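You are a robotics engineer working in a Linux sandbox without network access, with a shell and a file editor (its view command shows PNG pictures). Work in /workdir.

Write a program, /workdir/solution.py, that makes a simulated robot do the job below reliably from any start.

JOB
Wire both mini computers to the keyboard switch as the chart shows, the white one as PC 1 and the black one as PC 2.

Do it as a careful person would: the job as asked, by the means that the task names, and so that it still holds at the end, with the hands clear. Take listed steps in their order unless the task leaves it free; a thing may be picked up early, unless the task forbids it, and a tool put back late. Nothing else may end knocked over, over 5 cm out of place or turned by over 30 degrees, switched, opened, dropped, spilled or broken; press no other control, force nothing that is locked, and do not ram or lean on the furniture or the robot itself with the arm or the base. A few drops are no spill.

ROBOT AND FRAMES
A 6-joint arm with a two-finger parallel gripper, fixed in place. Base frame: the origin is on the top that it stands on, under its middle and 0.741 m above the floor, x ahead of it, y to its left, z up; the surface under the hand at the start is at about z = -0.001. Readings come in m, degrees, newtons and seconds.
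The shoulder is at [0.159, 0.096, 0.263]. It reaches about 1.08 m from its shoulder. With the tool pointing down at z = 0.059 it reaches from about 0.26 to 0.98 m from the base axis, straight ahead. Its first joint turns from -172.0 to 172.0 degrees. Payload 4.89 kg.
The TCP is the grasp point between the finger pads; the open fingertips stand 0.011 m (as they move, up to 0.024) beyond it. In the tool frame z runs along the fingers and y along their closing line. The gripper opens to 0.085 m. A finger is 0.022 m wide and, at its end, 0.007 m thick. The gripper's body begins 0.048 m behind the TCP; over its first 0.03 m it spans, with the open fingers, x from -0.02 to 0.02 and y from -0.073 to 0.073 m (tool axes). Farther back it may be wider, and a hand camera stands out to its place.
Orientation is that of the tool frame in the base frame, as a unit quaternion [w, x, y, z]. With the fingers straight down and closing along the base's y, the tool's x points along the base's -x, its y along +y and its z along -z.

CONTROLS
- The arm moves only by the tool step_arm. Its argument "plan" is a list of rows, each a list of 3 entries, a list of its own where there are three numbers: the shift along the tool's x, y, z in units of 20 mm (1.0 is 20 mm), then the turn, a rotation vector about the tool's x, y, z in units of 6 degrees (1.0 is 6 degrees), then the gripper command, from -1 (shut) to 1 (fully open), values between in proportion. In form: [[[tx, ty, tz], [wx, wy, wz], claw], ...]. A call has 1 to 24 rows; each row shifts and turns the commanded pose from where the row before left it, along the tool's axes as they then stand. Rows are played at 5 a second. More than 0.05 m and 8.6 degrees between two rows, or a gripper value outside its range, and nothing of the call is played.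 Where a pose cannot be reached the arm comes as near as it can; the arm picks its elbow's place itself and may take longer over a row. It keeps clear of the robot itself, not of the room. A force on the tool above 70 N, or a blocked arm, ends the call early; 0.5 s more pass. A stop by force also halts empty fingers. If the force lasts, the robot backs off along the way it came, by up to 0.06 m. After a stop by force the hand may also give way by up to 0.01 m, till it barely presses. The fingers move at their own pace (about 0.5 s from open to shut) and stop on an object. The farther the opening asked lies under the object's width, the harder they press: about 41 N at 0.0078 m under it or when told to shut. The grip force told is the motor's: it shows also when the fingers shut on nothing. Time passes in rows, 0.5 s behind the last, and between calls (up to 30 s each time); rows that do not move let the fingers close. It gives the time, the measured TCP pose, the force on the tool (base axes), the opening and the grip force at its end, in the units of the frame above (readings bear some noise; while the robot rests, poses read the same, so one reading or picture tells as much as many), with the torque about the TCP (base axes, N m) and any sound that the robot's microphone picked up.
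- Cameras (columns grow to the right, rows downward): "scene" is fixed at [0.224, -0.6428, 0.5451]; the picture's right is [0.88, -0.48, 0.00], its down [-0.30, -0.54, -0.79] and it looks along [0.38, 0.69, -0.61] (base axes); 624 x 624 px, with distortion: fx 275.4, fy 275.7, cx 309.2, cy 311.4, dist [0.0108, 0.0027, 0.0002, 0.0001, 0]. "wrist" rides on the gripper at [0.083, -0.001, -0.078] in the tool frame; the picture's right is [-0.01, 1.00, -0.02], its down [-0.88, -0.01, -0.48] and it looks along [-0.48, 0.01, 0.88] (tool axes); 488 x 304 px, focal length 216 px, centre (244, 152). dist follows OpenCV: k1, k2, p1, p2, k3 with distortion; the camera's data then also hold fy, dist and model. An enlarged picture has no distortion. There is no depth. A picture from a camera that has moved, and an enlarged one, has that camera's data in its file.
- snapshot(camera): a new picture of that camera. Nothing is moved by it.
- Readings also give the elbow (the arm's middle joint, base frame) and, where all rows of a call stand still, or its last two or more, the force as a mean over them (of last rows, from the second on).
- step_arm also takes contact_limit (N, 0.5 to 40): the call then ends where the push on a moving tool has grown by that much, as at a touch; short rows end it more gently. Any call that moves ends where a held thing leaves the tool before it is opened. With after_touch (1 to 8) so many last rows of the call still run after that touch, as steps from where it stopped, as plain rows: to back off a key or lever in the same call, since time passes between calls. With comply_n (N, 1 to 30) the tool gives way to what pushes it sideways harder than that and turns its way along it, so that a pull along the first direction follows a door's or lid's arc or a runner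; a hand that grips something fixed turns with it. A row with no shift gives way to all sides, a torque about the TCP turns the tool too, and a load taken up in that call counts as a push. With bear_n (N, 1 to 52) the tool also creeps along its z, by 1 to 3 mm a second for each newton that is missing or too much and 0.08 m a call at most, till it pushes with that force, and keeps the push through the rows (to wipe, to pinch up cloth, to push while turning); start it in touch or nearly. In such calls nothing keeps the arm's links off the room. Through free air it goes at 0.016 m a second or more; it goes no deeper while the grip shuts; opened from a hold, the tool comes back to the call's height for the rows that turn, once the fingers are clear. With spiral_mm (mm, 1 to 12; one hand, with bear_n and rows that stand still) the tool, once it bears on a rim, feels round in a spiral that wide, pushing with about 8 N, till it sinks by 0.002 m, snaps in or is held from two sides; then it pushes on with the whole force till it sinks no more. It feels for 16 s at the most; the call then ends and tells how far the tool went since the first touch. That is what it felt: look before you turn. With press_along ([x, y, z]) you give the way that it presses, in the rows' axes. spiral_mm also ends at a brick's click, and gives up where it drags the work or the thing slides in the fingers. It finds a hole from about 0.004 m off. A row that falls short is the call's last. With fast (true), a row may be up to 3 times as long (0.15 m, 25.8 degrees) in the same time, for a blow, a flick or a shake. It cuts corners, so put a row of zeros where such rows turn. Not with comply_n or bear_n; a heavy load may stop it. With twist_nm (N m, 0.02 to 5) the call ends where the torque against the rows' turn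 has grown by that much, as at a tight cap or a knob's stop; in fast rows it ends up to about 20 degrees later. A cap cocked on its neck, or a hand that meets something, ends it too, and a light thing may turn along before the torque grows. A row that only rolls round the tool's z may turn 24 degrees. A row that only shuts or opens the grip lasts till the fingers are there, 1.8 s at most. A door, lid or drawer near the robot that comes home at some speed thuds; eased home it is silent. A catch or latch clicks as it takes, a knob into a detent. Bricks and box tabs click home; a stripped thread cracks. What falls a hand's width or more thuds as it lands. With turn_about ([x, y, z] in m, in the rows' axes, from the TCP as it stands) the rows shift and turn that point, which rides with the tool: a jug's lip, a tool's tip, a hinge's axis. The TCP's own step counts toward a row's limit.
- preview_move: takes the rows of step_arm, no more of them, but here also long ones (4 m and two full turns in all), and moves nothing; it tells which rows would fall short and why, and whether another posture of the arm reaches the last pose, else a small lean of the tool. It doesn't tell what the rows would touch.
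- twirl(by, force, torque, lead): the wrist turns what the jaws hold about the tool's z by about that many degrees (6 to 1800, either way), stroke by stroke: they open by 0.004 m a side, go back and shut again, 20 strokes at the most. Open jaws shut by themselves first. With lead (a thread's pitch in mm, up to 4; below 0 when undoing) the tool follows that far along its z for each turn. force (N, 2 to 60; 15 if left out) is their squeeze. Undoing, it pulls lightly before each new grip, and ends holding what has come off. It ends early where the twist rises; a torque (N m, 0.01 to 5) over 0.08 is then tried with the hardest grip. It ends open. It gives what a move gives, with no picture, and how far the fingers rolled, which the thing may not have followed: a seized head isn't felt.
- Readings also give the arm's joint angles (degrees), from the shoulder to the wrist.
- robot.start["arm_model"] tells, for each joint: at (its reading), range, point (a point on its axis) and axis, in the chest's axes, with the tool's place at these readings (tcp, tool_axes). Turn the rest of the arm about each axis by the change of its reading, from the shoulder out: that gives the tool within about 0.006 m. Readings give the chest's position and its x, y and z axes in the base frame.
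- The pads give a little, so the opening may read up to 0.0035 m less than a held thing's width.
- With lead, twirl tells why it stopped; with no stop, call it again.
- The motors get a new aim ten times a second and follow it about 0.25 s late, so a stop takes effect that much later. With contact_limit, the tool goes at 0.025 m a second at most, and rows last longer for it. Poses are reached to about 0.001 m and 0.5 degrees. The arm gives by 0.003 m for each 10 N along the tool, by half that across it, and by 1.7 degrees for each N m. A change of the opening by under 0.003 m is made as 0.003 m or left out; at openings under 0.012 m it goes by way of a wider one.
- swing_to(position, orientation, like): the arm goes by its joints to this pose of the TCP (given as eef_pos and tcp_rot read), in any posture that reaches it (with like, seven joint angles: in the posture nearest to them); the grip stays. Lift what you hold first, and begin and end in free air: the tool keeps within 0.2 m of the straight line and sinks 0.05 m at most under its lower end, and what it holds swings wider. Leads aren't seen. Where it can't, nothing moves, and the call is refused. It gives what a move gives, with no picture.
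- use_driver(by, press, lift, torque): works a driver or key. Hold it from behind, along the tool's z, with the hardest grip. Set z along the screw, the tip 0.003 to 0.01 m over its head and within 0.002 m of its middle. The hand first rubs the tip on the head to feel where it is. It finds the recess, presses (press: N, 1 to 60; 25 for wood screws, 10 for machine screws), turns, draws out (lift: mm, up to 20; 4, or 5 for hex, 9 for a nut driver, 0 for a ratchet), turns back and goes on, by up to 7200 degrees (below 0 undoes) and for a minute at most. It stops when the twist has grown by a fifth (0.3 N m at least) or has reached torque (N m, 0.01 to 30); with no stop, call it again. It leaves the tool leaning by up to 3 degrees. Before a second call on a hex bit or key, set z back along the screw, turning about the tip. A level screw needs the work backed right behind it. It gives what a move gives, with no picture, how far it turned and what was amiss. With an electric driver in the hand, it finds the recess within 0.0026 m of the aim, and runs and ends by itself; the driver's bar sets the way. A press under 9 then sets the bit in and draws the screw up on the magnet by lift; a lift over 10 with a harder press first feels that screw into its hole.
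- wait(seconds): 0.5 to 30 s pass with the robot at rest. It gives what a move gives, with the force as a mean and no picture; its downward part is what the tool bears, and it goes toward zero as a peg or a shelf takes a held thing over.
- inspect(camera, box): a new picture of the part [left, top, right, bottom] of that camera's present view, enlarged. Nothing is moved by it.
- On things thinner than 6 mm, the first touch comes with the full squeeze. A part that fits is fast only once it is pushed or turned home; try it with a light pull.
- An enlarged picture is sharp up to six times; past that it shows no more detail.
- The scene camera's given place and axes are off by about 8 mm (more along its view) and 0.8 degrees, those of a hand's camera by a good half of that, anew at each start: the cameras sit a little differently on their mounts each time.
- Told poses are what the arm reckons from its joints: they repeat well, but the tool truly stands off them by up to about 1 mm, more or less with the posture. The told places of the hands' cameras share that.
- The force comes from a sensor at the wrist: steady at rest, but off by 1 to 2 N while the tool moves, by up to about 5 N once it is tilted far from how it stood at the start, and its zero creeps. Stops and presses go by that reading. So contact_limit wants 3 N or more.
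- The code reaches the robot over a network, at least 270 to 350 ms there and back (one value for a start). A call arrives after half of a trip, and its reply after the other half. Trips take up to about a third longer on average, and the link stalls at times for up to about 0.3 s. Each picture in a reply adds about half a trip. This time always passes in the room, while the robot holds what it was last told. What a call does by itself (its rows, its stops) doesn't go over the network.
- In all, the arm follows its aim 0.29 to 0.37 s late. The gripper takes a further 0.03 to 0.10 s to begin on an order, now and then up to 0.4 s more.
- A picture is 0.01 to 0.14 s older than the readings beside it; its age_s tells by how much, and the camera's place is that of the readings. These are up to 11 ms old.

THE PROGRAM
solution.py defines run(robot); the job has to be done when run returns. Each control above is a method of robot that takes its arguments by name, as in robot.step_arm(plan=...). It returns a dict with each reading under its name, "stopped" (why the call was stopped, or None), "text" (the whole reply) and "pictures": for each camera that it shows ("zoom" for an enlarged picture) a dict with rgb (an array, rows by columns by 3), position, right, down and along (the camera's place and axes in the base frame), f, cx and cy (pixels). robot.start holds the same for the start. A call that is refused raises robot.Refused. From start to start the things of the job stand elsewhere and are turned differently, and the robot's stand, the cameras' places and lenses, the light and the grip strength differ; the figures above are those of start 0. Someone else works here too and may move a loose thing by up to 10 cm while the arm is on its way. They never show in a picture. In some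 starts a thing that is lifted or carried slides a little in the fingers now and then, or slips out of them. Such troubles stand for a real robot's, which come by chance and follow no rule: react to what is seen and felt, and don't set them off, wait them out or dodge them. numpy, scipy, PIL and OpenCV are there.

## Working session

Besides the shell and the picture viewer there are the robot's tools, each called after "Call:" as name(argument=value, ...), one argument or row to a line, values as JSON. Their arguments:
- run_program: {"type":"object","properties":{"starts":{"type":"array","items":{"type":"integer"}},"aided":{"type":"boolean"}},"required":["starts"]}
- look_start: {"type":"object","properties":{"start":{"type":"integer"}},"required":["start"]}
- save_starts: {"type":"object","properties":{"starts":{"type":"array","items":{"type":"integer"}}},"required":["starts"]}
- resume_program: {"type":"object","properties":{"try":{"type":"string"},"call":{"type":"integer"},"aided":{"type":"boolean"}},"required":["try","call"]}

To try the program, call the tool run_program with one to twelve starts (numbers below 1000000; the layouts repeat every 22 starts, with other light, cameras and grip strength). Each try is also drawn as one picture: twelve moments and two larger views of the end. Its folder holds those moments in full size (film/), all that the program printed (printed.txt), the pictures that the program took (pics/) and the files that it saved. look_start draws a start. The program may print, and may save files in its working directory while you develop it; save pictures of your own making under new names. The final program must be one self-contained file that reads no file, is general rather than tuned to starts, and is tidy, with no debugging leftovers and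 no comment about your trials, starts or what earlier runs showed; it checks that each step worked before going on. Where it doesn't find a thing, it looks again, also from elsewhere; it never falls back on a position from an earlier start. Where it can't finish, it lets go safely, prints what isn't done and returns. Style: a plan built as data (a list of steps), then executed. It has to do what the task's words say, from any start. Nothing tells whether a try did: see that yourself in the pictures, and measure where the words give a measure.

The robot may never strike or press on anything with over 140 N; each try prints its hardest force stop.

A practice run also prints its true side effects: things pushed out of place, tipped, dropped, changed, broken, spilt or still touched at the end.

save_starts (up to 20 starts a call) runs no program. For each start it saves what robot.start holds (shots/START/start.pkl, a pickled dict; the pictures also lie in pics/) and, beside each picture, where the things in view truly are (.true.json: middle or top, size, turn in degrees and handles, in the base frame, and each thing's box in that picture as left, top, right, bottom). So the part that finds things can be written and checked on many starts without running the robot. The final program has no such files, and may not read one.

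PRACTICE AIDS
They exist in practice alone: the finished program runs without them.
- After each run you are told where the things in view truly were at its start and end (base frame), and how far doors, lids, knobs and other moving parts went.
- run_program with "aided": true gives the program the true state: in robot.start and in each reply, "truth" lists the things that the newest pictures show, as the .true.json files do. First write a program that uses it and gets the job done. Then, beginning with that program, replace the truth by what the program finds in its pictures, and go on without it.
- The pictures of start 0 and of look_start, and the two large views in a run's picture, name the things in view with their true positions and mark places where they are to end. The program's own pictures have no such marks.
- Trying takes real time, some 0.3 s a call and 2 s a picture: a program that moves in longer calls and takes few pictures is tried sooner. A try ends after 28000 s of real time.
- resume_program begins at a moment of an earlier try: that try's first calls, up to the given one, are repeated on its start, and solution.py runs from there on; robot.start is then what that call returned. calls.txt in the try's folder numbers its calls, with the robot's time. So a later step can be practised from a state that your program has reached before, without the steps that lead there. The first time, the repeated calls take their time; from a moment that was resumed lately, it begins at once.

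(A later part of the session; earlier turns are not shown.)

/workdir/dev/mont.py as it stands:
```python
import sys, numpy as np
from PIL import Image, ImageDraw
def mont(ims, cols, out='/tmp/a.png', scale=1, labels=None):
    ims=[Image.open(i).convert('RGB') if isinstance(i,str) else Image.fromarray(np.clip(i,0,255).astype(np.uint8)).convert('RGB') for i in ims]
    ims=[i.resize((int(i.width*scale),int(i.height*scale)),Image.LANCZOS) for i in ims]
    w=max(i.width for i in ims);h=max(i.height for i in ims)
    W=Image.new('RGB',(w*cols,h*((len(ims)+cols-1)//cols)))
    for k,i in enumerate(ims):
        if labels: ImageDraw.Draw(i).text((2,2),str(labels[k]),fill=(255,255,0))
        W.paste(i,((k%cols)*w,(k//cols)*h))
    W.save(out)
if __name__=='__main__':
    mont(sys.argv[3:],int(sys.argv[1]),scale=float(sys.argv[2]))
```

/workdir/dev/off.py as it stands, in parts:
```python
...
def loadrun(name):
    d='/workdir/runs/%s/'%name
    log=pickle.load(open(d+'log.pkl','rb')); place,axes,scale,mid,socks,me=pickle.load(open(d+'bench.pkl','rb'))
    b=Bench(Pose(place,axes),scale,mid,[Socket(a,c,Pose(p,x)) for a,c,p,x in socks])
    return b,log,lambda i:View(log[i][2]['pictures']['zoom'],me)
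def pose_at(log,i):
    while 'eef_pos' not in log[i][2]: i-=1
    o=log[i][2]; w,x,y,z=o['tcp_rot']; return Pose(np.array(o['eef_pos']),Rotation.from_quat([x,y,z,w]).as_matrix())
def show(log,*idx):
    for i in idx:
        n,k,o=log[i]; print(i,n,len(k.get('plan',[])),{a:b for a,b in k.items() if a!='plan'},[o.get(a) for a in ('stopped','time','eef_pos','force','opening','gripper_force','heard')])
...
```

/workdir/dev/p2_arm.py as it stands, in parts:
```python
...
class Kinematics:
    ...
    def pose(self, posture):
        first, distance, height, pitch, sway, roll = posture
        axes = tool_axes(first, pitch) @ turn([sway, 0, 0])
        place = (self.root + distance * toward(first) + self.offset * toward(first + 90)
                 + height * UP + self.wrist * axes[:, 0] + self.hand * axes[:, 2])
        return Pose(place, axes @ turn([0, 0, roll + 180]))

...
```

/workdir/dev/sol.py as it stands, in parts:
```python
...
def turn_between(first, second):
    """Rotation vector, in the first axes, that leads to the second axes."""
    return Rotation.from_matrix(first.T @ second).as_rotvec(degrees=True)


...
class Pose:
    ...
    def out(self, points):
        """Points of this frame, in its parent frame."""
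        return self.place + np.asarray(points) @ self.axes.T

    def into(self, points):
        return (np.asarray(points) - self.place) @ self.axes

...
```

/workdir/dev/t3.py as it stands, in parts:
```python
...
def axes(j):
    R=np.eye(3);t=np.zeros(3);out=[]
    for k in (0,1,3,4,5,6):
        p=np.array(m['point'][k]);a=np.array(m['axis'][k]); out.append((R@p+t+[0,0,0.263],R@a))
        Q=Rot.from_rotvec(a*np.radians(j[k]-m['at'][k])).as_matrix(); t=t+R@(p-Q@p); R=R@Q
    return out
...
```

Call:
run_program(
  starts=[0,1,2,8],
  aided=true,
)

```text
start 0: the program ran to its end; ended at 922 s after 558 calls; force stops 0; side effects: none; picture: runs/015_start0/film.png
truly, at the start (base frame, m): red video lead middle [0.207, -0.296, 0.001]; red video plug middle [0.273, -0.165, 0.005], turned -43.0 degrees; red video plug middle [0.301, -0.269, 0.005], turned -14.0 degrees; blue usb lead middle [0.373, -0.242, 0.001]; blue usb plug middle [0.328, -0.122, 0.004], turned 10.0 degrees; blue usb plug middle [0.418, -0.127, 0.004], turned -16.0 degrees; red video lead middle [0.542, -0.248, 0.003]; red video plug middle [0.505, -0.127, 0.005], turned -12.0 degrees; red video plug middle [0.59, -0.138, 0.005], turned 4.0 degrees; blue usb lead middle [0.638, -0.323, 0.001]; blue usb plug middle [0.584, -0.196, 0.004], turned 12.0 degrees; blue usb plug middle [0.731, -0.224, 0.004], turned -26.0 degrees; wiring chart middle [0.471, 0.137, 0.13], turned -3.0 degrees
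truly, at the end (base frame, m): red video lead middle [0.283, -0.214, 0.016]; red video plug middle [0.206, -0.099, 0.036], turned -2.0 degrees; red video plug middle [0.39, -0.11, 0.036], turned -3.0 degrees; blue usb lead middle [0.338, -0.217, 0.018]; blue usb plug middle [0.251, -0.1, 0.036], turned -3.0 degrees; blue usb plug middle [0.433, -0.111, 0.036], turned -4.0 degrees; red video lead middle [0.584, -0.231, 0.018]; red video plug middle [0.493, -0.116, 0.036], turned -2.0 degrees; red video plug middle [0.675, -0.125, 0.036], turned -3.0 degrees; blue usb lead middle [0.617, -0.232, 0.018]; blue usb plug middle [0.536, -0.117, 0.036], turned -3.0 degrees; blue usb plug middle [0.72, -0.127, 0.036], turned -3.0 degrees
the video socket of the white computer: there is no free spot for the plug
real 906 cpu 43

start 1: the program ran to its end; ended at 893 s after 528 calls; force stops 0; side effects: none; picture: runs/015_start1/film.png
truly, at the start (base frame, m): red video lead middle [0.456, 0.037, 0.001]; red video plug middle [0.334, 0.058, 0.004], turned 63.0 degrees; red video plug middle [0.366, 0.122, 0.005], turned 64.0 degrees; blue usb lead middle [0.426, 0.105, 0.002]; blue usb plug middle [0.346, 0.205, 0.003], turned 31.0 degrees; blue usb plug middle [0.391, 0.209, 0.003], turned 27.0 degrees; red video lead middle [0.636, 0.207, 0.001]; red video plug middle [0.564, 0.28, 0.004], turned 19.0 degrees; red video plug middle [0.571, 0.318, 0.004], turned 60.0 degrees; blue usb lead middle [0.721, 0.332, 0.001]; blue usb plug middle [0.624, 0.446, 0.003], turned 32.0 degrees; blue usb plug middle [0.749, 0.436, 0.003], turned 25.0 degrees; wiring chart middle [0.255, 0.463, 0.131], turned 49.0 degrees
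truly, at the end (base frame, m): red video lead middle [0.391, 0.097, 0.016]; red video plug middle [0.244, 0.106, 0.035], turned 45.0 degrees; red video plug middle [0.375, 0.236, 0.035], turned 45.0 degrees; blue usb lead middle [0.429, 0.137, 0.017]; blue usb plug middle [0.276, 0.138, 0.035], turned 49.0 degrees; blue usb plug middle [0.405, 0.267, 0.036], turned 45.0 degrees; red video lead middle [0.584, 0.291, 0.016]; red video plug middle [0.447, 0.308, 0.036], turned 45.0 degrees; red video plug middle [0.576, 0.438, 0.036], turned 45.0 degrees; blue usb lead middle [0.566, 0.327, 0.028]; blue usb plug middle [0.477, 0.339, 0.036], turned 47.0 degrees; blue usb plug middle [0.607, 0.471, 0.036], turned 45.0 degrees
the video socket of PC 1: the hand met something or lost its load
the video socket of the black computer: something lay under a finger
the video socket of the black computer: something lay under a finger
real 900 cpu 39

start 2: the program ran to its end; ended at 925 s after 583 calls; force stops 0; side effects: none; picture: runs/015_start2/film.png
truly, at the start (base frame, m): red video lead middle [0.197, -0.303, 0.002]; red video plug middle [0.216, -0.187, 0.006], turned -23.0 degrees; red video plug middle [0.288, -0.21, 0.006], turned -41.0 degrees; blue usb lead middle [0.405, -0.189, 0.002]; blue usb plug middle [0.45, -0.081, 0.005], turned -53.0 degrees; blue usb plug middle [0.487, -0.102, 0.005], turned -29.0 degrees; red video lead middle [0.633, -0.181, 0.002]; red video plug middle [0.537, -0.127, 0.006], turned 4.0 degrees; red video plug middle [0.62, -0.034, 0.006], turned 24.0 degrees; blue usb lead middle [0.769, -0.173, 0.002]; blue usb plug middle [0.693, -0.08, 0.005], turned 13.0 degrees; blue usb plug middle [0.827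, -0.036, 0.005], turned -20.0 degrees
truly, at the end (base frame, m): red video lead middle [0.33, -0.152, 0.019]; red video plug middle [0.238, -0.041, 0.038], turned 1.0 degrees; red video plug middle [0.422, -0.041, 0.038], turned 0.0 degrees; blue usb lead middle [0.382, -0.151, 0.019]; blue usb plug middle [0.284, -0.04, 0.038], turned 1.0 degrees; blue usb plug middle [0.466, -0.04, 0.038], turned 0.0 degrees; red video lead middle [0.617, -0.151, 0.016]; red video plug middle [0.527, -0.04, 0.038], turned 0.0 degrees; red video plug middle [0.707, -0.04, 0.037], turned -3.0 degrees; blue usb lead middle [0.656, -0.149, 0.019]; blue usb plug middle [0.571, -0.039, 0.038], turned 0.0 degrees; blue usb plug middle [0.754, -0.039, 0.037], turned 0.0 degrees
the USB socket of PC 2: something lay under a finger
the USB socket of PC 2: something lay under a finger
the USB socket of PC 2: something lay under a finger
the USB socket of PC 2: something lay under a finger
the USB socket of PC 2: something lay under a finger
the USB socket of PC 2: something lay under a finger
the USB socket of PC 2: something lay under a finger
real 845 cpu 48

start 8: the program ran to its end; ended at 785 s after 495 calls; force stops 1, the hardest at 105 N; side effects: none; picture: runs/015_start8/film.png
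truly, at the start (base frame, m): red video lead middle [0.409, 0.106, -0.003]; red video plug middle [0.277, 0.121, 0.0], turned 66.0 degrees; red video plug middle [0.336, 0.191, 0.0], turned 102.0 degrees; blue usb lead middle [0.377, 0.426, -0.003]; blue usb plug middle [0.331, 0.33, -0.001], turned 156.0 degrees; blue usb plug middle [0.263, 0.352, -0.001], turned 130.0 degrees; red video lead middle [0.384, 0.532, -0.003]; red video plug middle [0.28, 0.476, 0.0], turned 102.0 degrees; red video plug middle [0.256, 0.536, 0.0], turned 102.0 degrees; blue usb lead middle [0.47, 0.672, -0.003]; blue usb plug middle [0.354, 0.623, -0.001], turned 82.0 degrees; blue usb plug middle [0.354, 0.683, -0.001], turned 109.0 degrees; wiring chart middle [-0.006, 0.534, 0.126], turned 88.0 degrees
truly, at the end (base frame, m): red video lead middle [0.32, 0.245, 0.013]; red video plug middle [0.202, 0.177, 0.033], turned 84.0 degrees; red video plug middle [0.223, 0.357, 0.034], turned 83.0 degrees; blue usb lead middle [0.323, 0.31, 0.018]; blue usb plug middle [0.206, 0.225, 0.034], turned 85.0 degrees; blue usb plug middle [0.227, 0.403, 0.034], turned 83.0 degrees; red video lead middle [0.38, 0.549, 0.033]; red video plug middle [0.336, 0.435, 0.005], turned 127.0 degrees; red video plug middle [0.261, 0.639, 0.036], turned 73.0 degrees; blue usb lead middle [0.363, 0.592, 0.015]; blue usb plug middle [0.241, 0.51, 0.035], turned 83.0 degrees; blue usb plug middle [0.262, 0.691, 0.034], turned 83.0 degrees
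the USB socket of the white computer: the arm did not get through
the video socket of PC 1: the fingers did not close squarely on the plug
real 834 cpu 40
```

```bash
cd /workdir && grep -v -E "lean|touch|grip rise|survey" runs/015_start8/out.txt | cut -c1-170
```

```text
[62 86] bench [ 0.2173  0.4357 -0.0052] 82.93 0.9841 [-3.08  4.25  3.24 -0.33 -0.03 -0.09]
[72 100] == connect the video socket of the black computer
[83 117] close [ 0.104 -0.026] 19 1.39 0.90 dz -0.5 [-3.3  0.  -0. ] T[-0.   0.1 -0.7] y0 t90
[90 130] hand 0.16 0.95 T[-0.  -0.  -0.4] y0 t90
[94 137] hand -0.03 0.91 T[-0.6 -0.3  0.2] y0 t90
[106 158] push 8.6/-0,-0,-2 7.6/2,-1,-3 6.4/5,2,-0 5.1/7,1,-2 3.7/10,-0,-2 3.7/14,2,-2 0.4/10,1,-2* -0.4/15,2,-1* -0.5/20,-0,-3*
[107 159]   at [ 0.2  0.4 -0.1]
[112 165] gap [ 1.4 -0.2] 0.82 T[-0.3 -0.2 -0.1] y0 t90
[112 165] == connect the USB socket of PC 1
[123 182] close [-0.077 -0.055] 47 1.37 0.89 dz -0.6 [-3.   0.5 -0.1] T[-0.   0.7 -0.7] y0 t90
[130 194] hand 0.58 0.86 T[-0.   0.3 -0.8] y0 t90
[134 200] hand 0.24 0.93 T[-1.  -0.3 -0.4] y0 t90
[146 222] push 8.5/-0,-1,1 6.5/2,-0,-0 5.8/6,2,-0 4.2/8,1,-2 3.3/11,3,-2 0.9/9,3,-2 -1.0/10,3,-1* -1.1/15,0,-2* -1.2/21,2,-3*
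[147 223]   at [0.7 0.3 0.2]
[152 229] gap [ 0.1 -0.2] 0.87 T[ 0.2 -0.2 -0.1] y0 t90
[152 229] == connect the video socket of PC 2
[163 246] close [ 0.048 -0.057] 20 1.39 0.90 dz -0.7 [-2.9  0.1 -0.1] T[-0.4  0.5 -0.7] y0 t90
[170 259] hand 0.30 0.91 T[ 0.4 -0.5 -0.4] y0 t90
[174 264] hand 0.25 0.95 T[-0.4 -0.2  0.4] y0 t90
[185 284] push 8.7/0,-0,0 7.3/2,-0,-0 5.8/5,1,-0 4.9/8,0,-0 3.6/11,0,-1 0.6/8,0,-1* -0.6/11,1,-1* -0.7/17,-0,-2*
[186 285]   at [ 0.4  0.2 -0.4]
[191 291] gap [ 0.1 -0.1] 0.87 T[-0.1  0.2 -0.1] y0 t90
[191 291] == connect the video socket of the white computer
[202 308] close [-0.305 -0.098] -17 1.35 0.91 dz 0.1 [ 2.3  0.3 -0. ] T[ 0.3  0.3 -0.7] y-0 t90
[209 320] hand 0.24 1.00 T[ 0.3 -0.2 -0.3] y-0 t90
[213 325] hand 0.35 1.00 T[-0.5 -0.2 -0.4] y0 t90
[224 345] push 8.4/-0,0,-2 6.8/2,-1,-0 5.5/1,-2,-13 3.7/4,-0,-19 3.4/9,1,-3 3.1/14,3,-5 1.9/14,2,-5 0.1/16,-1,-3*
[225 346]   at [-0.4  0.1 -2.3]
[230 353] gap [-1.4 -0.2] 0.82 T[-0.8  0.1 -0.8] y0 t94
[230 353] == connect the USB socket of the black computer
[246 377] close [ 0.262 -0.106] 26 1.38 0.89 dz -1.0 [ 2.1  0.1 -0.1] T[ 0.4 -0.2 -0.7] y0 t90
[253 390] hand 0.66 0.86 T[ 0.4 -0.8 -0.6] y0 t90
[257 396] hand 0.08 0.93 T[ 0.1 -0.4  0.6] y0 t90
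[269 417] push 8.5/-0,0,-1 7.3/2,-1,-1 6.3/4,1,-0 5.2/7,1,-1 4.0/9,-0,-2 2.7/10,2,-1 -0.5/9,1,-2* -0.8/14,1,-2* -0.8/16,1,-2*
[270 418]   at [ 0.6  0.4 -0.1]
[275 424] gap [ 1.6 -0.2] 0.83 T[ 0.6 -0.  -0.1] y0 t90
[275 424] == connect the USB socket of PC 2
[286 442] close [ 0.199 -0.109] -13 0.80 0.84 dz -0.7 [-4.6 -4.2  0.3] T[ 0.4  0.2 -0.7] y-0 t90
[293 454] hand -0.94 0.93 T[-0.   0.5  0.4] y0 t90
[297 460] hand 0.09 0.71 T[ 0.  -0.2  1.2] y-0 t84
[306 476] push 8.9/1,0,4 8.3/5,1,3 6.8/6,3,3 5.9/10,2,2 5.6/14,1,2 4.6/20,3,1
[307 478]   at [-5.  -0.1  0.9]
[312 486] push 5.1/6,4,-1 5.0/10,2,-2 4.9/13,1,-3 4.7/19,5,0
[313 487]   at [-5.1  0.2  0.8]
[318 495] push 4.7/5,-1,-1 4.5/11,-2,-4 4.4/14,0,-2 4.6/20,1,-4
[319 497]   at [-4.9  0.1  0.4]
[323 503] push 5.1/5,1,-1 4.9/11,2,-2 4.6/17,1,-4
[324 504]   at [-5.   0.   1.6]
[331 516] push 4.6/4,-1,-4 4.4/10,1,-4 4.3/13,1,-3 3.6/18,2,-3 1.4/19,2,-4 0.6/21,3,-4*
[332 517]   at [-0.7  0.  -0.8]
[337 523] gap [ 0.1 -0.4] 0.89 T[-0.5  0.2  0.9] y0 t88
[337 523] == connect the USB socket of the white computer
[338 526] stopped: stopped in row 5: the force on the tool passed its limit at 105 N (the readings are from a [-0.7, 5.1, -4.7]
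[338 526] heard: pop, thud
[338 526] !! the arm did not get through
[341 530] == connect the USB socket of the white computer
[352 546] close [-0.112 -0.115] 52 1.39 0.89 dz -0.6 [-3.2  0.3 -0. ] T[-0.2 -0.  -0.7] y0 t90
[359 558] hand 0.79 0.93 T[-0.2  0.4 -0.8] y0 t90
[363 564] hand 0.10 0.86 T[-1.1  0.3 -0.1] y-0 t90
[374 583] push 8.7/-0,0,-0 7.0/-2,1,-13 4.1/2,3,7 4.0/9,0,-3 2.8/10,-1,-5 1.3/13,2,-0 -0.3/14,2,-2* -0.7/17,2,-3*
[375 585]   at [ 0.2  0.2 -1.6]
[380 591] gap [-0.7 -0.1] 0.9 T[-0.1  0.3 -0.8] y0 t94
[380 591] == connect the video socket of PC 1
[391 609] close [-0.211 -0.136] 12 1.39 0.89 dz -0.8 [-1.8  1.1 -0.3] T[-0.1  0.9 -0.7] y0 t90
[391 609] free up 0 0 0 [-0.21  -0.137 -0.21  -0.137]
[398 626] aside [-0.152 -0.085]
[413 648] close [ 0.016 -0.118] 62 1.21 0.69 dz 1.8 [-5.4 -1.   0.2] T[-0.8  2.8  5.3] y-4 t91
[419 661] !! the fingers did not close squarely on the plug
[422 667] == connect the video socket of PC 1
[433 683] close [-0.159 -0.094] -1 1.31 0.84 dz -0.7 [ 2.8 -0.  -0. ] T[-0.4  0.3 -0.7] y0 t90
[433 683] free up 0.084 0 0 [-0.183 -0.167 -0.068 -0.193]
[454 722] close [-0.133 -0.136] 44 1.39 0.90 dz -0.4 [-3.6  0.1  0. ] T[-0.1 -0.3 -0.7] y0 t90
[461 735] hand -0.14 0.95 T[-0.1 -0.4 -0.2] y1 t90
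[465 741] hand -0.05 0.95 T[-0.  0.  1.] y1 t90
[476 760] push 8.8/-1,-0,-5 7.3/3,1,-0 6.6/6,2,-1 5.0/6,2,-2 3.6/8,1,-2 1.3/8,0,-2* 0.1/11,1,-2* -0.0/16,1,-2*
[477 762]   at [-0.1  0.3 -0.7]
[482 768] gap [-0.3 -0.5] 0.88 T[-0.5  0.6 -0.1] y0 t90
[495 783] END 8
```

View /workdir/runs/015_start8/film.png

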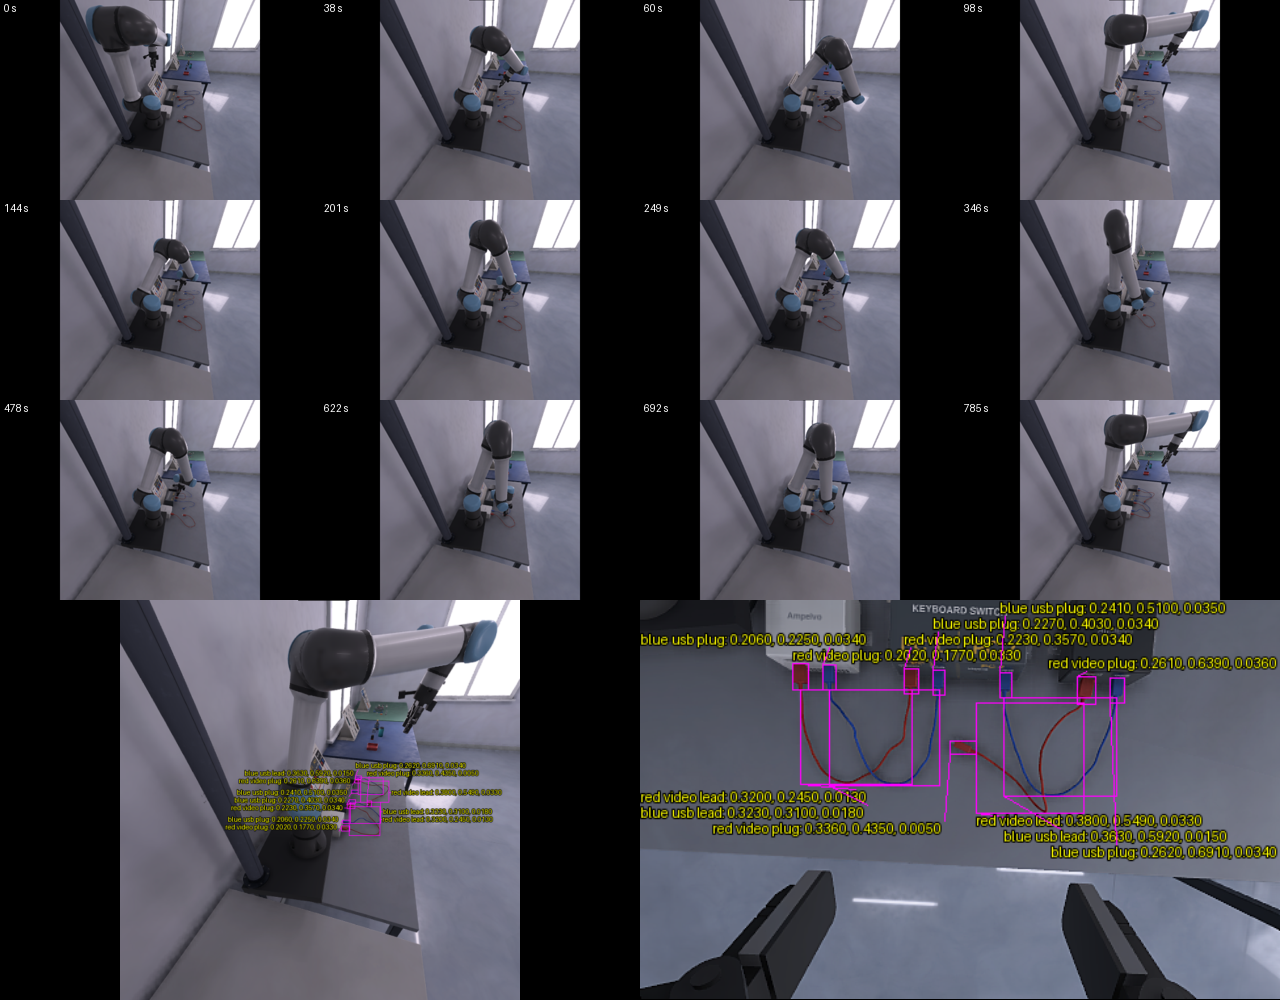

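```bash
cd /workdir/dev && cat > q.py <<'E'
from off import *
b,log,V=loadrun('015_start8')
print([ (i,n,list(o.get('pictures',{}))) for i,(n,k,o) in enumerate(log) if 280<=i<=347 and o.get('pictures')])
idx=[i for i,(n,k,o) in enumerate(log) if 280<=i<=346 and n=='inspect']
mont([V(i).rgb for i in idx],3,scale=0.8,labels=idx)
for i in list(range(290,300))+list(range(332,341)): show(log,i)
E
python3 q.py | cut -c1-250
```

```text
[(280, 'inspect', ['zoom']), (283, 'inspect', ['zoom']), (286, 'inspect', ['zoom']), (293, 'inspect', ['zoom']), (297, 'inspect', ['zoom']), (337, 'inspect', ['zoom']), (345, 'inspect', ['zoom']), (346, 'inspect', ['zoom'])]
290 step_arm 1 {} [None, 451.2, [0.3562, 0.6185, 0.0215], [0.4, 0.3, 0.2], 0.0285, 0.0, None]
291 step_arm 1 {} [None, 452.5, [0.3562, 0.6185, 0.0216], [0.5, 0.6, 0.6], 0.0168, 58.4, None]
292 wait 0 {'seconds': 0.5} [None, 453.9, [0.3562, 0.6185, 0.0216], [0.5, 0.6, 0.6], 0.0168, 58.3, None]
293 inspect 0 {'camera': 'wrist', 'box': [161, 162, 313, 256]} [None, None, None, None, None, None, None]
294 step_arm 6 {} [None, 456.5, [0.3561, 0.618, 0.0713], [0.3, 0.2, -0.3], 0.0168, 58.6, None]
295 step_arm 7 {} [None, 458.8, [0.313, 0.5014, 0.0774], [0.3, 1.5, -0.4], 0.0168, 58.3, None]
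296 wait 0 {'seconds': 0.5} [None, 460.2, [0.313, 0.5015, 0.0773], [0.2, 1.5, -0.3], 0.0168, 58.6, None]
297 inspect 0 {'camera': 'wrist', 'box': [161, 163, 313, 258]} [None, None, None, None, None, None, None]
298 step_arm 9 {} [None, 463.4, [0.2597, 0.5079, 0.0575], [0.5, 0.7, 0.2], 0.0168, 58.8, None]
299 step_arm 1 {} [None, 464.5, [0.2544, 0.5084, 0.0576], [1.0, 0.8, 0.1], 0.0168, 58.1, None]
332 step_arm 3 {} [None, 516.9, [0.2457, 0.5096, 0.0566], [0.7, -0.4, -0.3], 0.0168, 58.8, None]
333 step_arm 1 {} [None, 518.2, [0.2457, 0.5097, 0.0566], [0.5, 0.0, 0.3], 0.0255, 0.0, None]
334 step_arm 4 {} [None, 519.9, [0.25, 0.509, 0.086], [0.5, 0.5, -0.2], 0.0255, 0.1, None]
335 step_arm 2 {} [None, 521.2, [0.3036, 0.4968, 0.1161], [-0.1, 1.2, -0.2], 0.0255, 0.9, None]
336 wait 0 {'seconds': 0.5} [None, 522.6, [0.3035, 0.497, 0.1161], [-0.2, 1.5, -0.2], 0.0255, 0.1, None]
337 inspect 0 {'camera': 'wrist', 'box': [189, 91, 307, 165]} [None, None, None, None, None, None, None]
338 step_arm 11 {} ['stopped in row 5: the force on the tool passed its limit at 105 N (the readings are from after the stop); the commanded pose is now the measured one', 525.8, [0.3283, 0.4904, 0.1826], [-0.7, 5.1, -4.7], 0.0255, 1.9, 'pop, thud']
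339 step_arm 1 {} [None, 526.9, [0.328, 0.4916, 0.1817], [-0.4, 3.2, -3.0], 0.0255, 1.4, None]
340 step_arm 1 {} [None, 528.7, [0.3282, 0.492, 0.1814], [0.3, 0.3, 0.4], 0.0336, 0.0, None]
```

View /tmp/a.png

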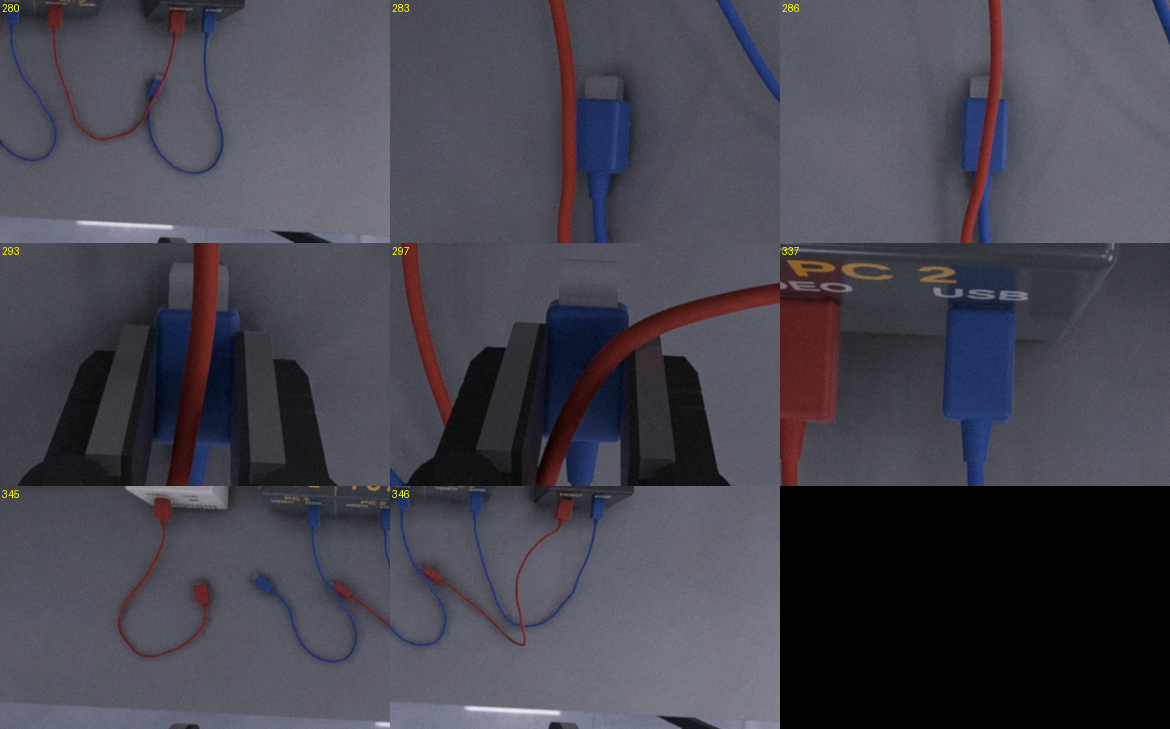

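```bash
cd /workdir && cat > dev/brief.sh <<'E'
#!/bin/bash
# compact view of a run's log
python3 - "$@" <<'P'
import sys,re
for run in sys.argv[1:]:
    print('#',run); line=''
    for l in open('/workdir/runs/%s/out.txt'%run):
        m=re.match(r'\[(\d+) (\d+)\] (\S+) ?(.*)',l.strip())
        if not m: continue
        i,t,k,r=m.groups(); r=re.sub(r'\s+',' ',r).replace('[ ','[').replace(' ]',']')
        if k=='==': print(line); line='%s/%ss %s:'%(i,t,re.sub(r'connect the |socket of |the | computer','',r))
        elif k=='close': line+=' C%s%s'%(i,re.sub(r' T\[.*\] y\S+','',r))
        elif k=='push': st=[x for x in r.split() if '*' in x]; line+=' P'+((st or r.split() or ['-'])[0 if st else -1]).split(',')[0]+'*'*bool(st)
        elif k=='at': line+='@'+','.join(r.strip('[]').split()[1:])
        elif k=='gap': line+=' G'+re.sub(r' y\S+','',r)
        elif k=='hand': line+=' h%s%s'%(r.split()[0],'' if float(r.split()[1])>0.6 else '?')+('' if r.endswith('t90') or ' t' not in r else r[r.rindex(' t')+1:])
        elif k in('lean','grip','survey','bench'): pass
        elif k=='touch': line+='' if float(r.split()[0])<1 else ' touch'+r.split()[0]
        else: line+=' <%s %s %s>'%(i,k,r[:70])
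    print(line)
P
E
chmod +x dev/brief.sh; dev/brief.sh 015_start0 015_start1 015_start2
```

```text
# 015_start0

70/98s video white: C81[-0.187 -0.075] -39 1.40 0.92 dz -0.5 [0.7 -0. -0.] t90 h0.25 h-0.21 P0.5/9* <111 heard: pop> h0.24 h0.20 P7.7/20 P7.7/16 P7.8/17 P8.0/16 P7.8/19 P7.7/18 P7.1/18 <179 !! there is no free spot for the plug>
182/298s video white: C193[-0.262 -0.08] -1 1.38 0.91 dz 0.3 [0.4 -0.1 0.1] t90 <193 free up 0.075 15 0 [-0.267 -0.155 -0.23 -0.185]> C214[-0.252 -0.114] 14 1.37 0.91 dz -0.6 [-3.6 -0.1 -0.1] t90 h0.05 h-0.15 P-0.3/9* <245 heard: pop> h0.14 h-0.01 P0.7/11* G[0.2 -0.2] 0.93 T[-0.4 -0.5 0.8] t88
268/451s video PC 2: C279[0.043 -0.025] -9 1.39 0.91 dz 0.5 [0.8 -0. 0.1] t90 h0.00? h0.56t94 P-1.1/21* G[-0.6 0.2] 0.9 T[-0.6 -0.4 -1.2] t93
308/517s USB white: C319[-0.134 -0.03] 14 1.35 0.90 dz -0.2 [-1.5 -0.1 0.1] t90 h0.45 h-0.30 P-0.2/7* G[-0.1 0.1] 0.92 T[0.1 -0.5 -0.1] t92
348/582s USB PC 1: C359[-0.045 -0.03] -24 1.39 0.90 dz 0.5 [0.2 0.1 0.1] t90 h0.15 h0.32 P0.0/10* G[0.1 0.] 0.89 T[0.2 -0.2 0.7] t90
387/646s video black: C398[0.128 -0.031] 2 1.40 0.92 dz 0.7 [0.3 -0.3 0.1] t90 h0.12 h0.39 P-0.8/10* G[1.3 -0.] 0.85 T[0.2 -0.2 1.1] t90
426/710s USB PC 2: C437[0.125 -0.089] 15 1.38 0.90 dz -0.1 [-3.4 -0.1 -0.] t90 h0.30 h-0.12 P-0.1/9* G[0. -0.2] 0.88 T[-0.1 -0.3 0.9] t90
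465/774s USB black: C476[0.273 -0.106] -43 1.37 0.90 dz 0.4 [-0.8 0.1 0.] t90 h0.22 h0.17 P0.8/9* G[1.5 0.1] 0.81 T[-0.2 -0.2 0.2] t90
505/840s video PC 1: C516[-0.134 -0.165] -26 1.28 0.90 dz 0.3 [0.4 0.3 0.1] t90 h0.13 h0.27 P0.3/9* G[-0.2 0.2] 0.9 T[-0.2 -0.3 -0.5] t92 <558 END 8>
# 015_start1

70/98s USB white: C81[-0.115 -0.016] -14 1.38 0.89 dz 0.0 [3. -0.2 0.] t90 h0.03 h-0.05 P2.6/27 G[-4.6 -0.3] 0.91 T[-4.7 -0.1 0.7] t88 P-0.6/11* G[0. -0.3] 0.91 T[-0.5 -0.1 0.7] t89
129/197s USB PC 2: C140[0.253 -0.042] -13 1.37 0.90 dz 0.1 [5.7 -0.2 0.] t90 h0.19 h0.19 P-0.3/8* G[0.2 -0.5] 0.91 T[-0.2 -0.1 0.2] t90
169/266s USB PC 1: C180[-0.079 -0.044] -24 1.39 0.89 dz -0.5 [3.1 -0. 0.1] t90 h0.37 h0.02 P0.1/6* G[0. -0.7] 0.91 T[-0.2 -0.3 0.2] t90
209/333s video PC 1: C220[-0.229 -0.123] 52 1.38 0.88 dz 0.9 [-2.1 2.7 -0.] t87 <220 free up 0.075 0 0 [-0.172 -0.166 -0.083 -0.116]> <227 !! the hand met something or lost its load>
230/377s video PC 1: C241[-0.186 -0.126] 81 1.40 0.91 dz 1.2 [-0.2 6.2 -0.4] t85 <241 free up 0 0 0 [-0.184 -0.126 -0.184 -0.126]> <248 aside [-0.102 -0.07]> C263[-0.102 -0.067] 16 1.38 0.91 dz -0.3 [-1.4 -0.2 0.] t90 h0.07 h0.10 P-0.5/8* G[-0.1 -0.1] 0.92 T[0. 0.1 -0.9] t91
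291/485s video black: C302[0.124 -0.095] 15 1.37 0.91 dz 0.2 [-1.4 -0.1 0.] t90 touch4.4 <305 !! something lay under a finger>
308/517s video black: C319[0.124 -0.095] 15 1.36 0.91 dz 0.2 [-1.4 -0.3 0.] t90 touch3.8 <322 !! something lay under a finger>
325/547s video black: C336[0.124 -0.094] 15 1.36 0.91 dz -0.1 [-1.6 0.1 -0.] t90 <336 free up 0 0 0 [0.124 -0.095 0.124 -0.095]> <343 aside [0.168 -0.069]> C358[0.168 -0.07] 0 1.39 0.91 dz 0.1 [3.9 0.2 0.1] t90 h-0.10 h0.18 P0.8/5* G[1.3 -0.4] 0.9 T[-0.1 0.3 0.4] t90
387/655s video white: C398[-0.22 -0.147] 50 1.38 0.91 dz -0.4 [-1.4 0.2 -0.1] t90 h-0.31 h0.03 P-0.1/15* G[-0.3 -0.3] 0.92 T[-0.2 -0.2 -0.3] t92
427/724s video PC 2: C438[0.071 -0.071] 5 0.96 0.89 dz -0.3 [-2. -0. -0.2] t90 h-0.10 h0.36 P0.8/12* G[0. -0.5] 0.82 T[0. 0.4 0.2] t91
466/789s USB black: C477[0.234 -0.126] -86 1.38 0.90 dz 1.5 [1.4 7.2 0.1] t83 h0.12t83 h-0.05t91 P7.6/18 P0.3/8* G[1.4 -0.3] 0.8 T[0.4 -0.4 0.5] t90 <528 END 8>
# 015_start2

70/94s video black: C81[0.124 -0.008] 24 1.39 0.91 dz -0.1 [-3.4 0.1 -0.] t90 h0.34 h-0.13 P-0.5/10* G[1.5 -0.1] 0.82 T[0.6 0.3 -0.2] t90
110/158s USB black: C121[0.331 -0.011] -20 1.38 0.89 dz 0.3 [3.3 0.6 0.1] t90 h-0.23 h0.27 P-0.3/9* G[1.7 0.2] 0.81 T[0.5 0.1 -1.3] t92
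150/222s USB PC 2: C161[0.197 -0.055] 9 1.36 0.83 dz -0.0 [1.5 0.6 0.] t90 <161 free up 0 15 0 [0.198 -0.06 0.198 -0.06]> touch23.9 <164 !! something lay under a finger>
167/252s USB PC 2: C178[0.197 -0.055] 9 1.36 0.85 dz -0.2 [1.4 0.1 0.1] t90 <178 free up 0 15 0 [0.198 -0.06 0.198 -0.06]> touch23.7 <181 !! something lay under a finger>
184/280s USB PC 2: C195[0.197 -0.055] 9 1.36 0.86 dz -0.2 [1.7 1.8 0.2] t90 <195 free up 0 15 0 [0.198 -0.06 0.198 -0.06]> touch24.1 <198 !! something lay under a finger>
201/308s USB PC 2: C212[0.197 -0.055] 9 1.36 0.87 dz 0.0 [1.5 1. 0.2] t90 <212 free up 0.05 0 0 [0.202 -0.103 0.152 -0.123]> touch4.2 <215 !! something lay under a finger>
218/338s USB white: C229[-0.046 -0.055] -53 1.38 0.90 dz -0.3 [1. 0.6 -0.1] t90 h0.28 h-0.24 P0.6/8* G[0.3 -0.2] 0.91 T[-0.5 0. -0.] t89
257/400s USB PC 1: C268[-0.01 -0.075] -39 1.38 0.90 dz -0.2 [1.5 0.2 0.1] t90 h0.06 h-0.25 P0.0/8* G[0.4 -0.1] 0.91 T[-0.2 -0.2 -0.1] t90
296/461s video PC 2: C307[0.043 -0.098] 19 1.39 0.91 dz 0.2 [-2.8 -0.2 -0.] t90 h-0.45 h0.33 P-0.4/10* G[0.3 -0.1] 0.93 T[0.6 -0.3 -0.4] t90
335/522s video white: C346[-0.281 -0.16] -23 1.35 0.91 dz 0.2 [1.8 0.2 0.] t90 <346 free up 0.075 15 0 [-0.314 -0.229 -0.336 -0.278]> C367[-0.305 -0.209] -23 1.35 0.91 dz -0.1 [1.4 -0.3 -0.] t90 h0.10 h-0.12 P-0.3/12* G[0.2 -0.] 0.93 T[-0.3 0.2 0.1] t90
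396/623s video PC 1: C407[-0.179 -0.173] -54 1.35 0.91 dz -0.0 [1.7 0.1 0.] t90 h0.26 h0.18 P-0.9/16* G[0. 0.1] 0.93 T[-0.2 -0. -0.] t90
435/685s USB PC 2: C446[0.197 -0.055] 9 1.36 0.85 dz 0.3 [1.5 0.2 0.] t90 <446 free up 0 15 0 [0.198 -0.06 0.198 -0.06]> touch23.9 <449 !! something lay under a finger>
452/713s USB PC 2: C463[0.197 -0.055] 8 1.36 0.84 dz 0.0 [1.1 0.5 0.] t90 <463 free up 0 15 0 [0.198 -0.06 0.198 -0.06]> touch24.1 <466 !! something lay under a finger>
469/741s USB PC 2: C480[0.197 -0.055] 9 1.35 0.84 dz -0.1 [1.6 1.1 0.] t90 <480 free up 0 15 0 [0.198 -0.06 0.198 -0.06]> touch24.0 <483 !! something lay under a finger>
486/769s USB PC 2: C497[0.197 -0.055] 9 1.36 0.85 dz -0.0 [1.5 1.5 0.1] t90 <497 free up 0.114 0 0 [0.206 -0.166 0.077 -0.137]> C519[0.239 -0.089] -41 1.39 0.81 dz -0.1 [3.8 -0.1 0.] t90 <519 free up 0 0 0 [0.239 -0.089 0.239 -0.089]> <526 aside [0.149 -0.07]> C541[0.151 -0.07] 2 1.35 0.90 dz 0.3 [1.1 0.6 -0.] t90 h0.46 h-0.12 P-0.9/9* G[0.1 0.1] 0.91 T[0.6 -0.4 -0.5] t90 <583 END 8>
```

```bash
cd /workdir && sed -n '9,30p;46,60p' runs/015_start0/out.txt | cut -c1-220; sed -n '9,16p' runs/015_start1/out.txt | cut -c1-260; cd dev; cat > q.py <<'E'
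from off import *
b,log,V=loadrun('015_start0')
idx=[i for i,(n,k,o) in enumerate(log) if (85<=i<=125 or 240<=i<=255) and n=='inspect']
mont([V(i).rgb for i in idx],3,scale=0.8,labels=idx)
def tr(log,i0,i1,s,ref=None):
    ref=pose_at(log,i0)
    for i in range(i0,i1):
        n,k,o=log[i]
        if 'force' not in o: continue
        p=pose_at(log,i); ax=s.pose.axes
        print(i,n[:4],len(k.get('plan',[])),o['time'],np.round(s.pose.into(p.place)*1000,1),np.round(ref.axes@turn_between(ref.axes,p.axes)@ax,1),np.round(np.array(o['force'])@ax,1),np.round(np.array(o['moment'])@ax,2),o['opening'],o['joint angles'])
tr(log,105,122,b.sockets[0])
b,log,V=loadrun('015_start8')
tr(log,214,227,b.sockets[0])
E
python3 q.py | cut -c1-200
```

```text
[87 128] grip rise 0.1 F0.8 open 19.5 (19.7) 40N
[88 128] hand 0.25 1.00 T[-0.  -0.2  0.3] y1 t90
[92 134] hand -0.21 0.95 T[-0.3  0.6 -0.6] y-1 t90
[103 154] push 8.2/0,0,-1 6.5/3,1,0 5.7/5,1,-1 4.7/7,0,-2 3.8/9,1,-2 0.5/9,0,-2* -0.5/10,1,-2* -0.6/16,0,-4*
[104 156]   at [ 0.3 -0.4  0.3]
[111 170] heard: pop
[114 174] hand 0.24 0.83 T[ 0.9 -0.2  0.4] y-1 t90
[117 178] hand 0.20 0.83 T[ 0.3 -0.8  0.5] y0 t90
[125 193] push 9.2/0,0,1 8.0/4,-1,0 7.9/10,1,-1 7.8/13,3,2 7.7/20,2,1
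[126 195]   at [-8.8  0.  -0.1]
[133 206] push 8.8/0,0,0 7.9/3,-0,-0 7.8/10,3,-1 7.7/16,2,-3
[134 208]   at [-8.7  0.   1.3]
[141 219] push 8.7/0,-0,0 7.9/5,-1,-1 7.9/10,0,-2 7.8/17,2,1
[142 220]   at [-8.8 -0.1 -0.8]
[149 232] push 8.7/-0,-1,0 8.1/5,1,-1 8.0/11,0,-2 8.0/16,4,-3
[150 233]   at [-8.8  2.1  0.3]
[158 246] push 8.8/0,0,0 8.0/4,-0,-1 7.9/10,1,-2 7.9/13,1,0 7.8/19,4,0
[159 248]   at [-8.8 -1.7  0.5]
[167 261] push 8.3/-0,-0,-0 8.1/3,-1,-0 8.0/9,3,-1 7.7/15,2,-2 7.7/18,2,0
[168 262]   at [-9.   0.5  2.1]
[176 276] push 8.8/-0,-0,-1 7.4/2,-0,-0 7.3/7,1,-1 7.2/13,2,-2 7.1/18,4,0
[177 277]   at [-7.8  0.4 -2.6]
[245 413] heard: pop
[248 417] hand 0.14 0.90 T[ 0.3 -0.3  0.4] y-1 t90
[251 421] hand -0.01 0.83 T[0.  0.3 0.1] y-1 t90
[262 442] push 8.4/1,-0,-0 6.8/2,1,-0 5.9/5,1,-0 4.3/3,1,-0 3.5/7,0,7 2.5/12,0,2 0.7/11,2,2* -0.1/16,-1,-3*
[263 443]   at [-0.2 -0.7  0.8]
[268 451] gap [ 0.2 -0.2] 0.93 T[-0.4 -0.5  0.8] y0 t88
[268 451] == connect the video socket of PC 2
[273 458] survey S(2/43) 1.31(2/60) 1.29(2/64) 1.27(3/39)
[279 469] close [ 0.043 -0.025] -9 1.39 0.91 dz 0.5 [ 0.8 -0.   0.1] T[0.5 0.2 0.4] y0 t90
[279 469] lean 12 gap 6.0
[282 478] touch -0.7 F1.7
[285 482] grip rise -0.1 F0.9 open 19.5 (19.7) 41N
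[286 482] hand 0.00 0.00 T[ 0.7 -0.2  0.5] y0 t90
[290 487] hand 0.56 0.95 T[ 0.5  0.5 -0. ] y0 t94
[302 509] push 8.5/-0,-0,0 7.1/3,-1,-3 6.3/6,-1,-4 5.3/9,-2,-5 4.4/11,1,-2 2.9/14,-0,-4 2.8/20,1,-4 0.5/19,1,-2 -1.1/21,0,-1*
[87 128] grip rise 0.3 F-0.5 open 15.7 (15.8) 90N
[88 128] hand 0.03 0.92 T[-0.1 -0.4 -0.7] y-0 t90
[92 134] hand -0.05 0.92 T[-0.3 -0.2 -0.8] y0 t90
[103 156] push 9.0/2,0,10 7.3/-1,3,-2 4.6/3,6,40 3.8/5,-2,9 3.6/10,-1,5 3.3/15,-1,3 3.0/22,0,3 2.6/27,1,-2
[104 158]   at [-3.2  0.6  5.6]
[109 165] gap [-4.6 -0.3] 0.91 T[-4.7 -0.1  0.7] y0 t88
[122 188] push 7.6/-0,0,-0 6.1/-0,0,-0 4.2/2,-0,-0 3.9/6,-0,-0 3.4/9,0,-1 0.9/9,0,-2 -0.6/11,0,-2* -0.9/16,1,-3*
[129 197] gap [ 0.  -0.3] 0.91 T[-0.5 -0.1  0.7] y0 t89
105 step 1 157.1 [ -23.3 -184.8   21.6] [0. 0. 0.] [-0.4  0.5  0.3] [-0.06 -0.03 -0.03] 0.0285 [-55.3, 17.0, 0.0, 139.4, 133.8, 73.3, 34.7]
106 step 4 159.0 [ -30.4 -184.3   50.3] [-0.1  0.1 -0. ] [0.4 0.6 0. ] [-0.08  0.04 -0.06] 0.0285 [-56.0, 12.1, 0.0, 137.9, 127.2, 73.6, 34.0]
107 step 1 160.4 [ -30.3 -184.3   50.5] [-0.1  0.1 -0. ] [ 0.2  0.4 -0.4] [-0.04 -0.   -0.04] 0.0336 [-56.0, 12.0, 0.0, 137.9, 127.1, 73.6, 34.0]
108 step 5 162.4 [ -28.  -204.8   39.5] [27.7 10.   2.5] [ 0.1  1.2 -0.2] [-0.14 -0.01 -0.02] 0.0333 [-39.8, 23.2, 0.0, 121.5, 112.2, 91.3, 58.2]
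109 step 6 164.6 [ -19.6 -191.6   14. ] [27.5  9.5  2.7] [-0.   0.9  0.3] [-0.12 -0.04 -0.01] 0.0333 [-40.2, 25.3, 0.0, 124.7, 117.3, 91.0, 57.6]
110 step 1 166.0 [ -19.6 -192.3   14.4] [27.5  9.6  2.6] [-0.3 -1.1  0.1] [-0.15  0.   -0.06] 0.0224 [-40.2, 25.3, 0.0, 124.7, 117.3, 91.0, 57.7]
111 step 15 170.0 [ -42.1 -192.3   14.4] [27.8  9.8  2.5] [ 0.3  1.2 -0.3] [-0.1   0.   -0.01] 0.0224 [-42.3, 26.0, 0.0, 123.2, 116.5, 92.3, 56.2]
112 step 6 172.2 [ -89.7 -191.6   34.8] [27.7  9.8  2.4] [ 0.3  1.  -0.5] [-0.07  0.01 -0.01] 0.0224 [-46.6, 25.2, 0.0, 119.4, 112.1, 94.6, 52.6]
113 wait 0 173.6 [ -89.9 -191.2   34.5] [27.7  9.8  2.4] [ 0.5  0.9 -0.5] [-0.07  0.02  0.01] 0.0224 [-46.6, 25.2, 0.0, 119.4, 112.2, 94.6, 52.5]
115 step 10 177.1 [-88.8  -7.2  34.4] [27.7  9.8  2.4] [ 0.3  0.5 -0.3] [-0.05 -0.02  0.02] 0.0224 [-67.3, 11.2, 0.0, 144.4, 126.3, 105.3, 34.6]
116 wait 0 178.4 [-88.7  -7.3  34.4] [27.7  9.8  2.4] [ 0.4  0.7 -0.9] [-0.04 -0.02  0.02] 0.0224 [-67.3, 11.2, 0.0, 144.4, 126.2, 105.3, 34.6]
118 step 9 181.7 [-35.2  -7.8  13.8] [27.5  9.3  2.6] [-0.5  0.8 -0.3] [-0.08 -0.09 -0.04] 0.0216 [-62.8, 12.5, 0.0, 150.0, 131.9, 102.8, 38.3]
119 step 1 182.9 [-29.4  -7.5  14.9] [27.5  9.3  2.6] [-0.5  0.6 -1. ] [-0.01 -0.13 -0.03] 0.0216 [-62.3, 11.9, 0.0, 150.5, 131.8, 102.5, 38.7]
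120 wait 0 184.2 [-29.9  -7.6  14.6] [27.5  9.3  2.6] [ 0.1  0.7 -1. ] [-0.04 -0.06  0.  ] 0.0216 [-62.3, 12.0, 0.0, 150.4, 131.9, 102.5, 38.7]
121 step 4 186.0 [-28.3  -8.4  14.2] [27.5  9.3  2.6] [-0.1  0.8 -0.3] [-0.09 -0.04 -0.02] 0.0216 [-62.0, 12.0, 0.0, 150.5, 131.8, 102.4, 39.0]
214 step 9 328.5 [-38.9  -0.4  20.6] [0. 0. 0.] [-1.  -0.2  0.5] [ 0.05 -0.14  0.02] 0.0207 [6.1, 7.3, 0.0, 153.1, 137.0, 84.7, 12.4]
215 step 1 329.6 [-33.9   0.1  20.4] [-0.  -0.1  0.6] [-0.7 -0.4  0.3] [ 0.06 -0.09  0.04] 0.0207 [6.5, 7.0, 0.0, 153.6, 137.2, 84.8, 12.2]
216 wait 0 330.9 [-34.    0.1  20.4] [-0.  -0.1  0.6] [-0.6 -0.1  0.5] [ 0.02 -0.07  0.02] 0.0207 [6.5, 7.0, 0.0, 153.6, 137.1, 84.8, 12.2]
217 step 4 332.6 [-31.5  -0.2  21.3] [-0.  -0.1  0.6] [-0.1  0.3 -1.4] [0.06 0.02 0.04] 0.0207 [6.7, 6.6, 0.0, 153.8, 136.9, 84.7, 12.4]
218 step 4 334.3 [-29.9  -0.1  21.3] [-0.1  0.   0.5] [-2.8 -1.2  0.2] [ 0.08 -0.04  0.03] 0.0207 [6.6, 6.4, 0.0, 154.1, 137.2, 84.7, 12.4]
219 step 4 336.0 [-28.7   0.5  21.2] [-0.1  0.1  0.5] [ -1.7  -1.6 -12.2] [0.06 0.3  0.01] 0.0207 [6.6, 6.2, 0.0, 154.3, 137.2, 84.7, 12.4]
220 step 4 337.7 [-26.8   0.1  19.2] [0.1 0.5 0.6] [ -4.2  -0.2 -18.5] [0.05 0.6  0.04] 0.0207 [6.9, 6.4, 0.0, 154.8, 138.5, 84.8, 12.7]
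221 step 4 339.5 [-26.5   0.2  18.6] [0.1 0.9 0.5] [-9.9  1.2 -2.5] [0.07 0.2  0.06] 0.0207 [7.0, 6.5, 0.0, 155.1, 139.1, 84.8, 12.8]
222 step 4 341.2 [-26.2   0.   18.8] [0.  1.3 0.6] [-14.6   3.2  -4.5] [0.07 0.36 0.09] 0.0207 [7.1, 6.3, 0.0, 155.3, 139.5, 84.9, 12.9]
223 step 4 343.0 [-25.    0.2  18.9] [0.  1.3 0.6] [-14.9   2.4  -4.6] [0.02 0.35 0.07] 0.0207 [7.2, 6.1, 0.0, 155.5, 139.5, 84.8, 13.0]
224 step 4 344.7 [-23.3  -0.   19.1] [0.1 1.3 0.5] [-16.8  -1.1  -2.1] [0.07 0.4  0.01] 0.0207 [7.2, 5.9, 0.0, 155.7, 139.6, 84.8, 13.1]
225 step 3 346.2 [-23.3  -0.   18.7] [-0.   0.6  0.5] [-1.5  0.8  0.4] [-0.06  0.23  0.02] 0.0207 [7.1, 6.4, 0.0, 155.2, 138.8, 84.7, 12.9]
226 step 1 348.4 [-23.4  -0.   18.7] [-0.   0.6  0.5] [-0.2 -0.4  0.2] [ 0.08 -0.06  0.03] 0.0291 [7.1, 6.4, 0.0, 155.2, 138.8, 84.7, 12.9]
```

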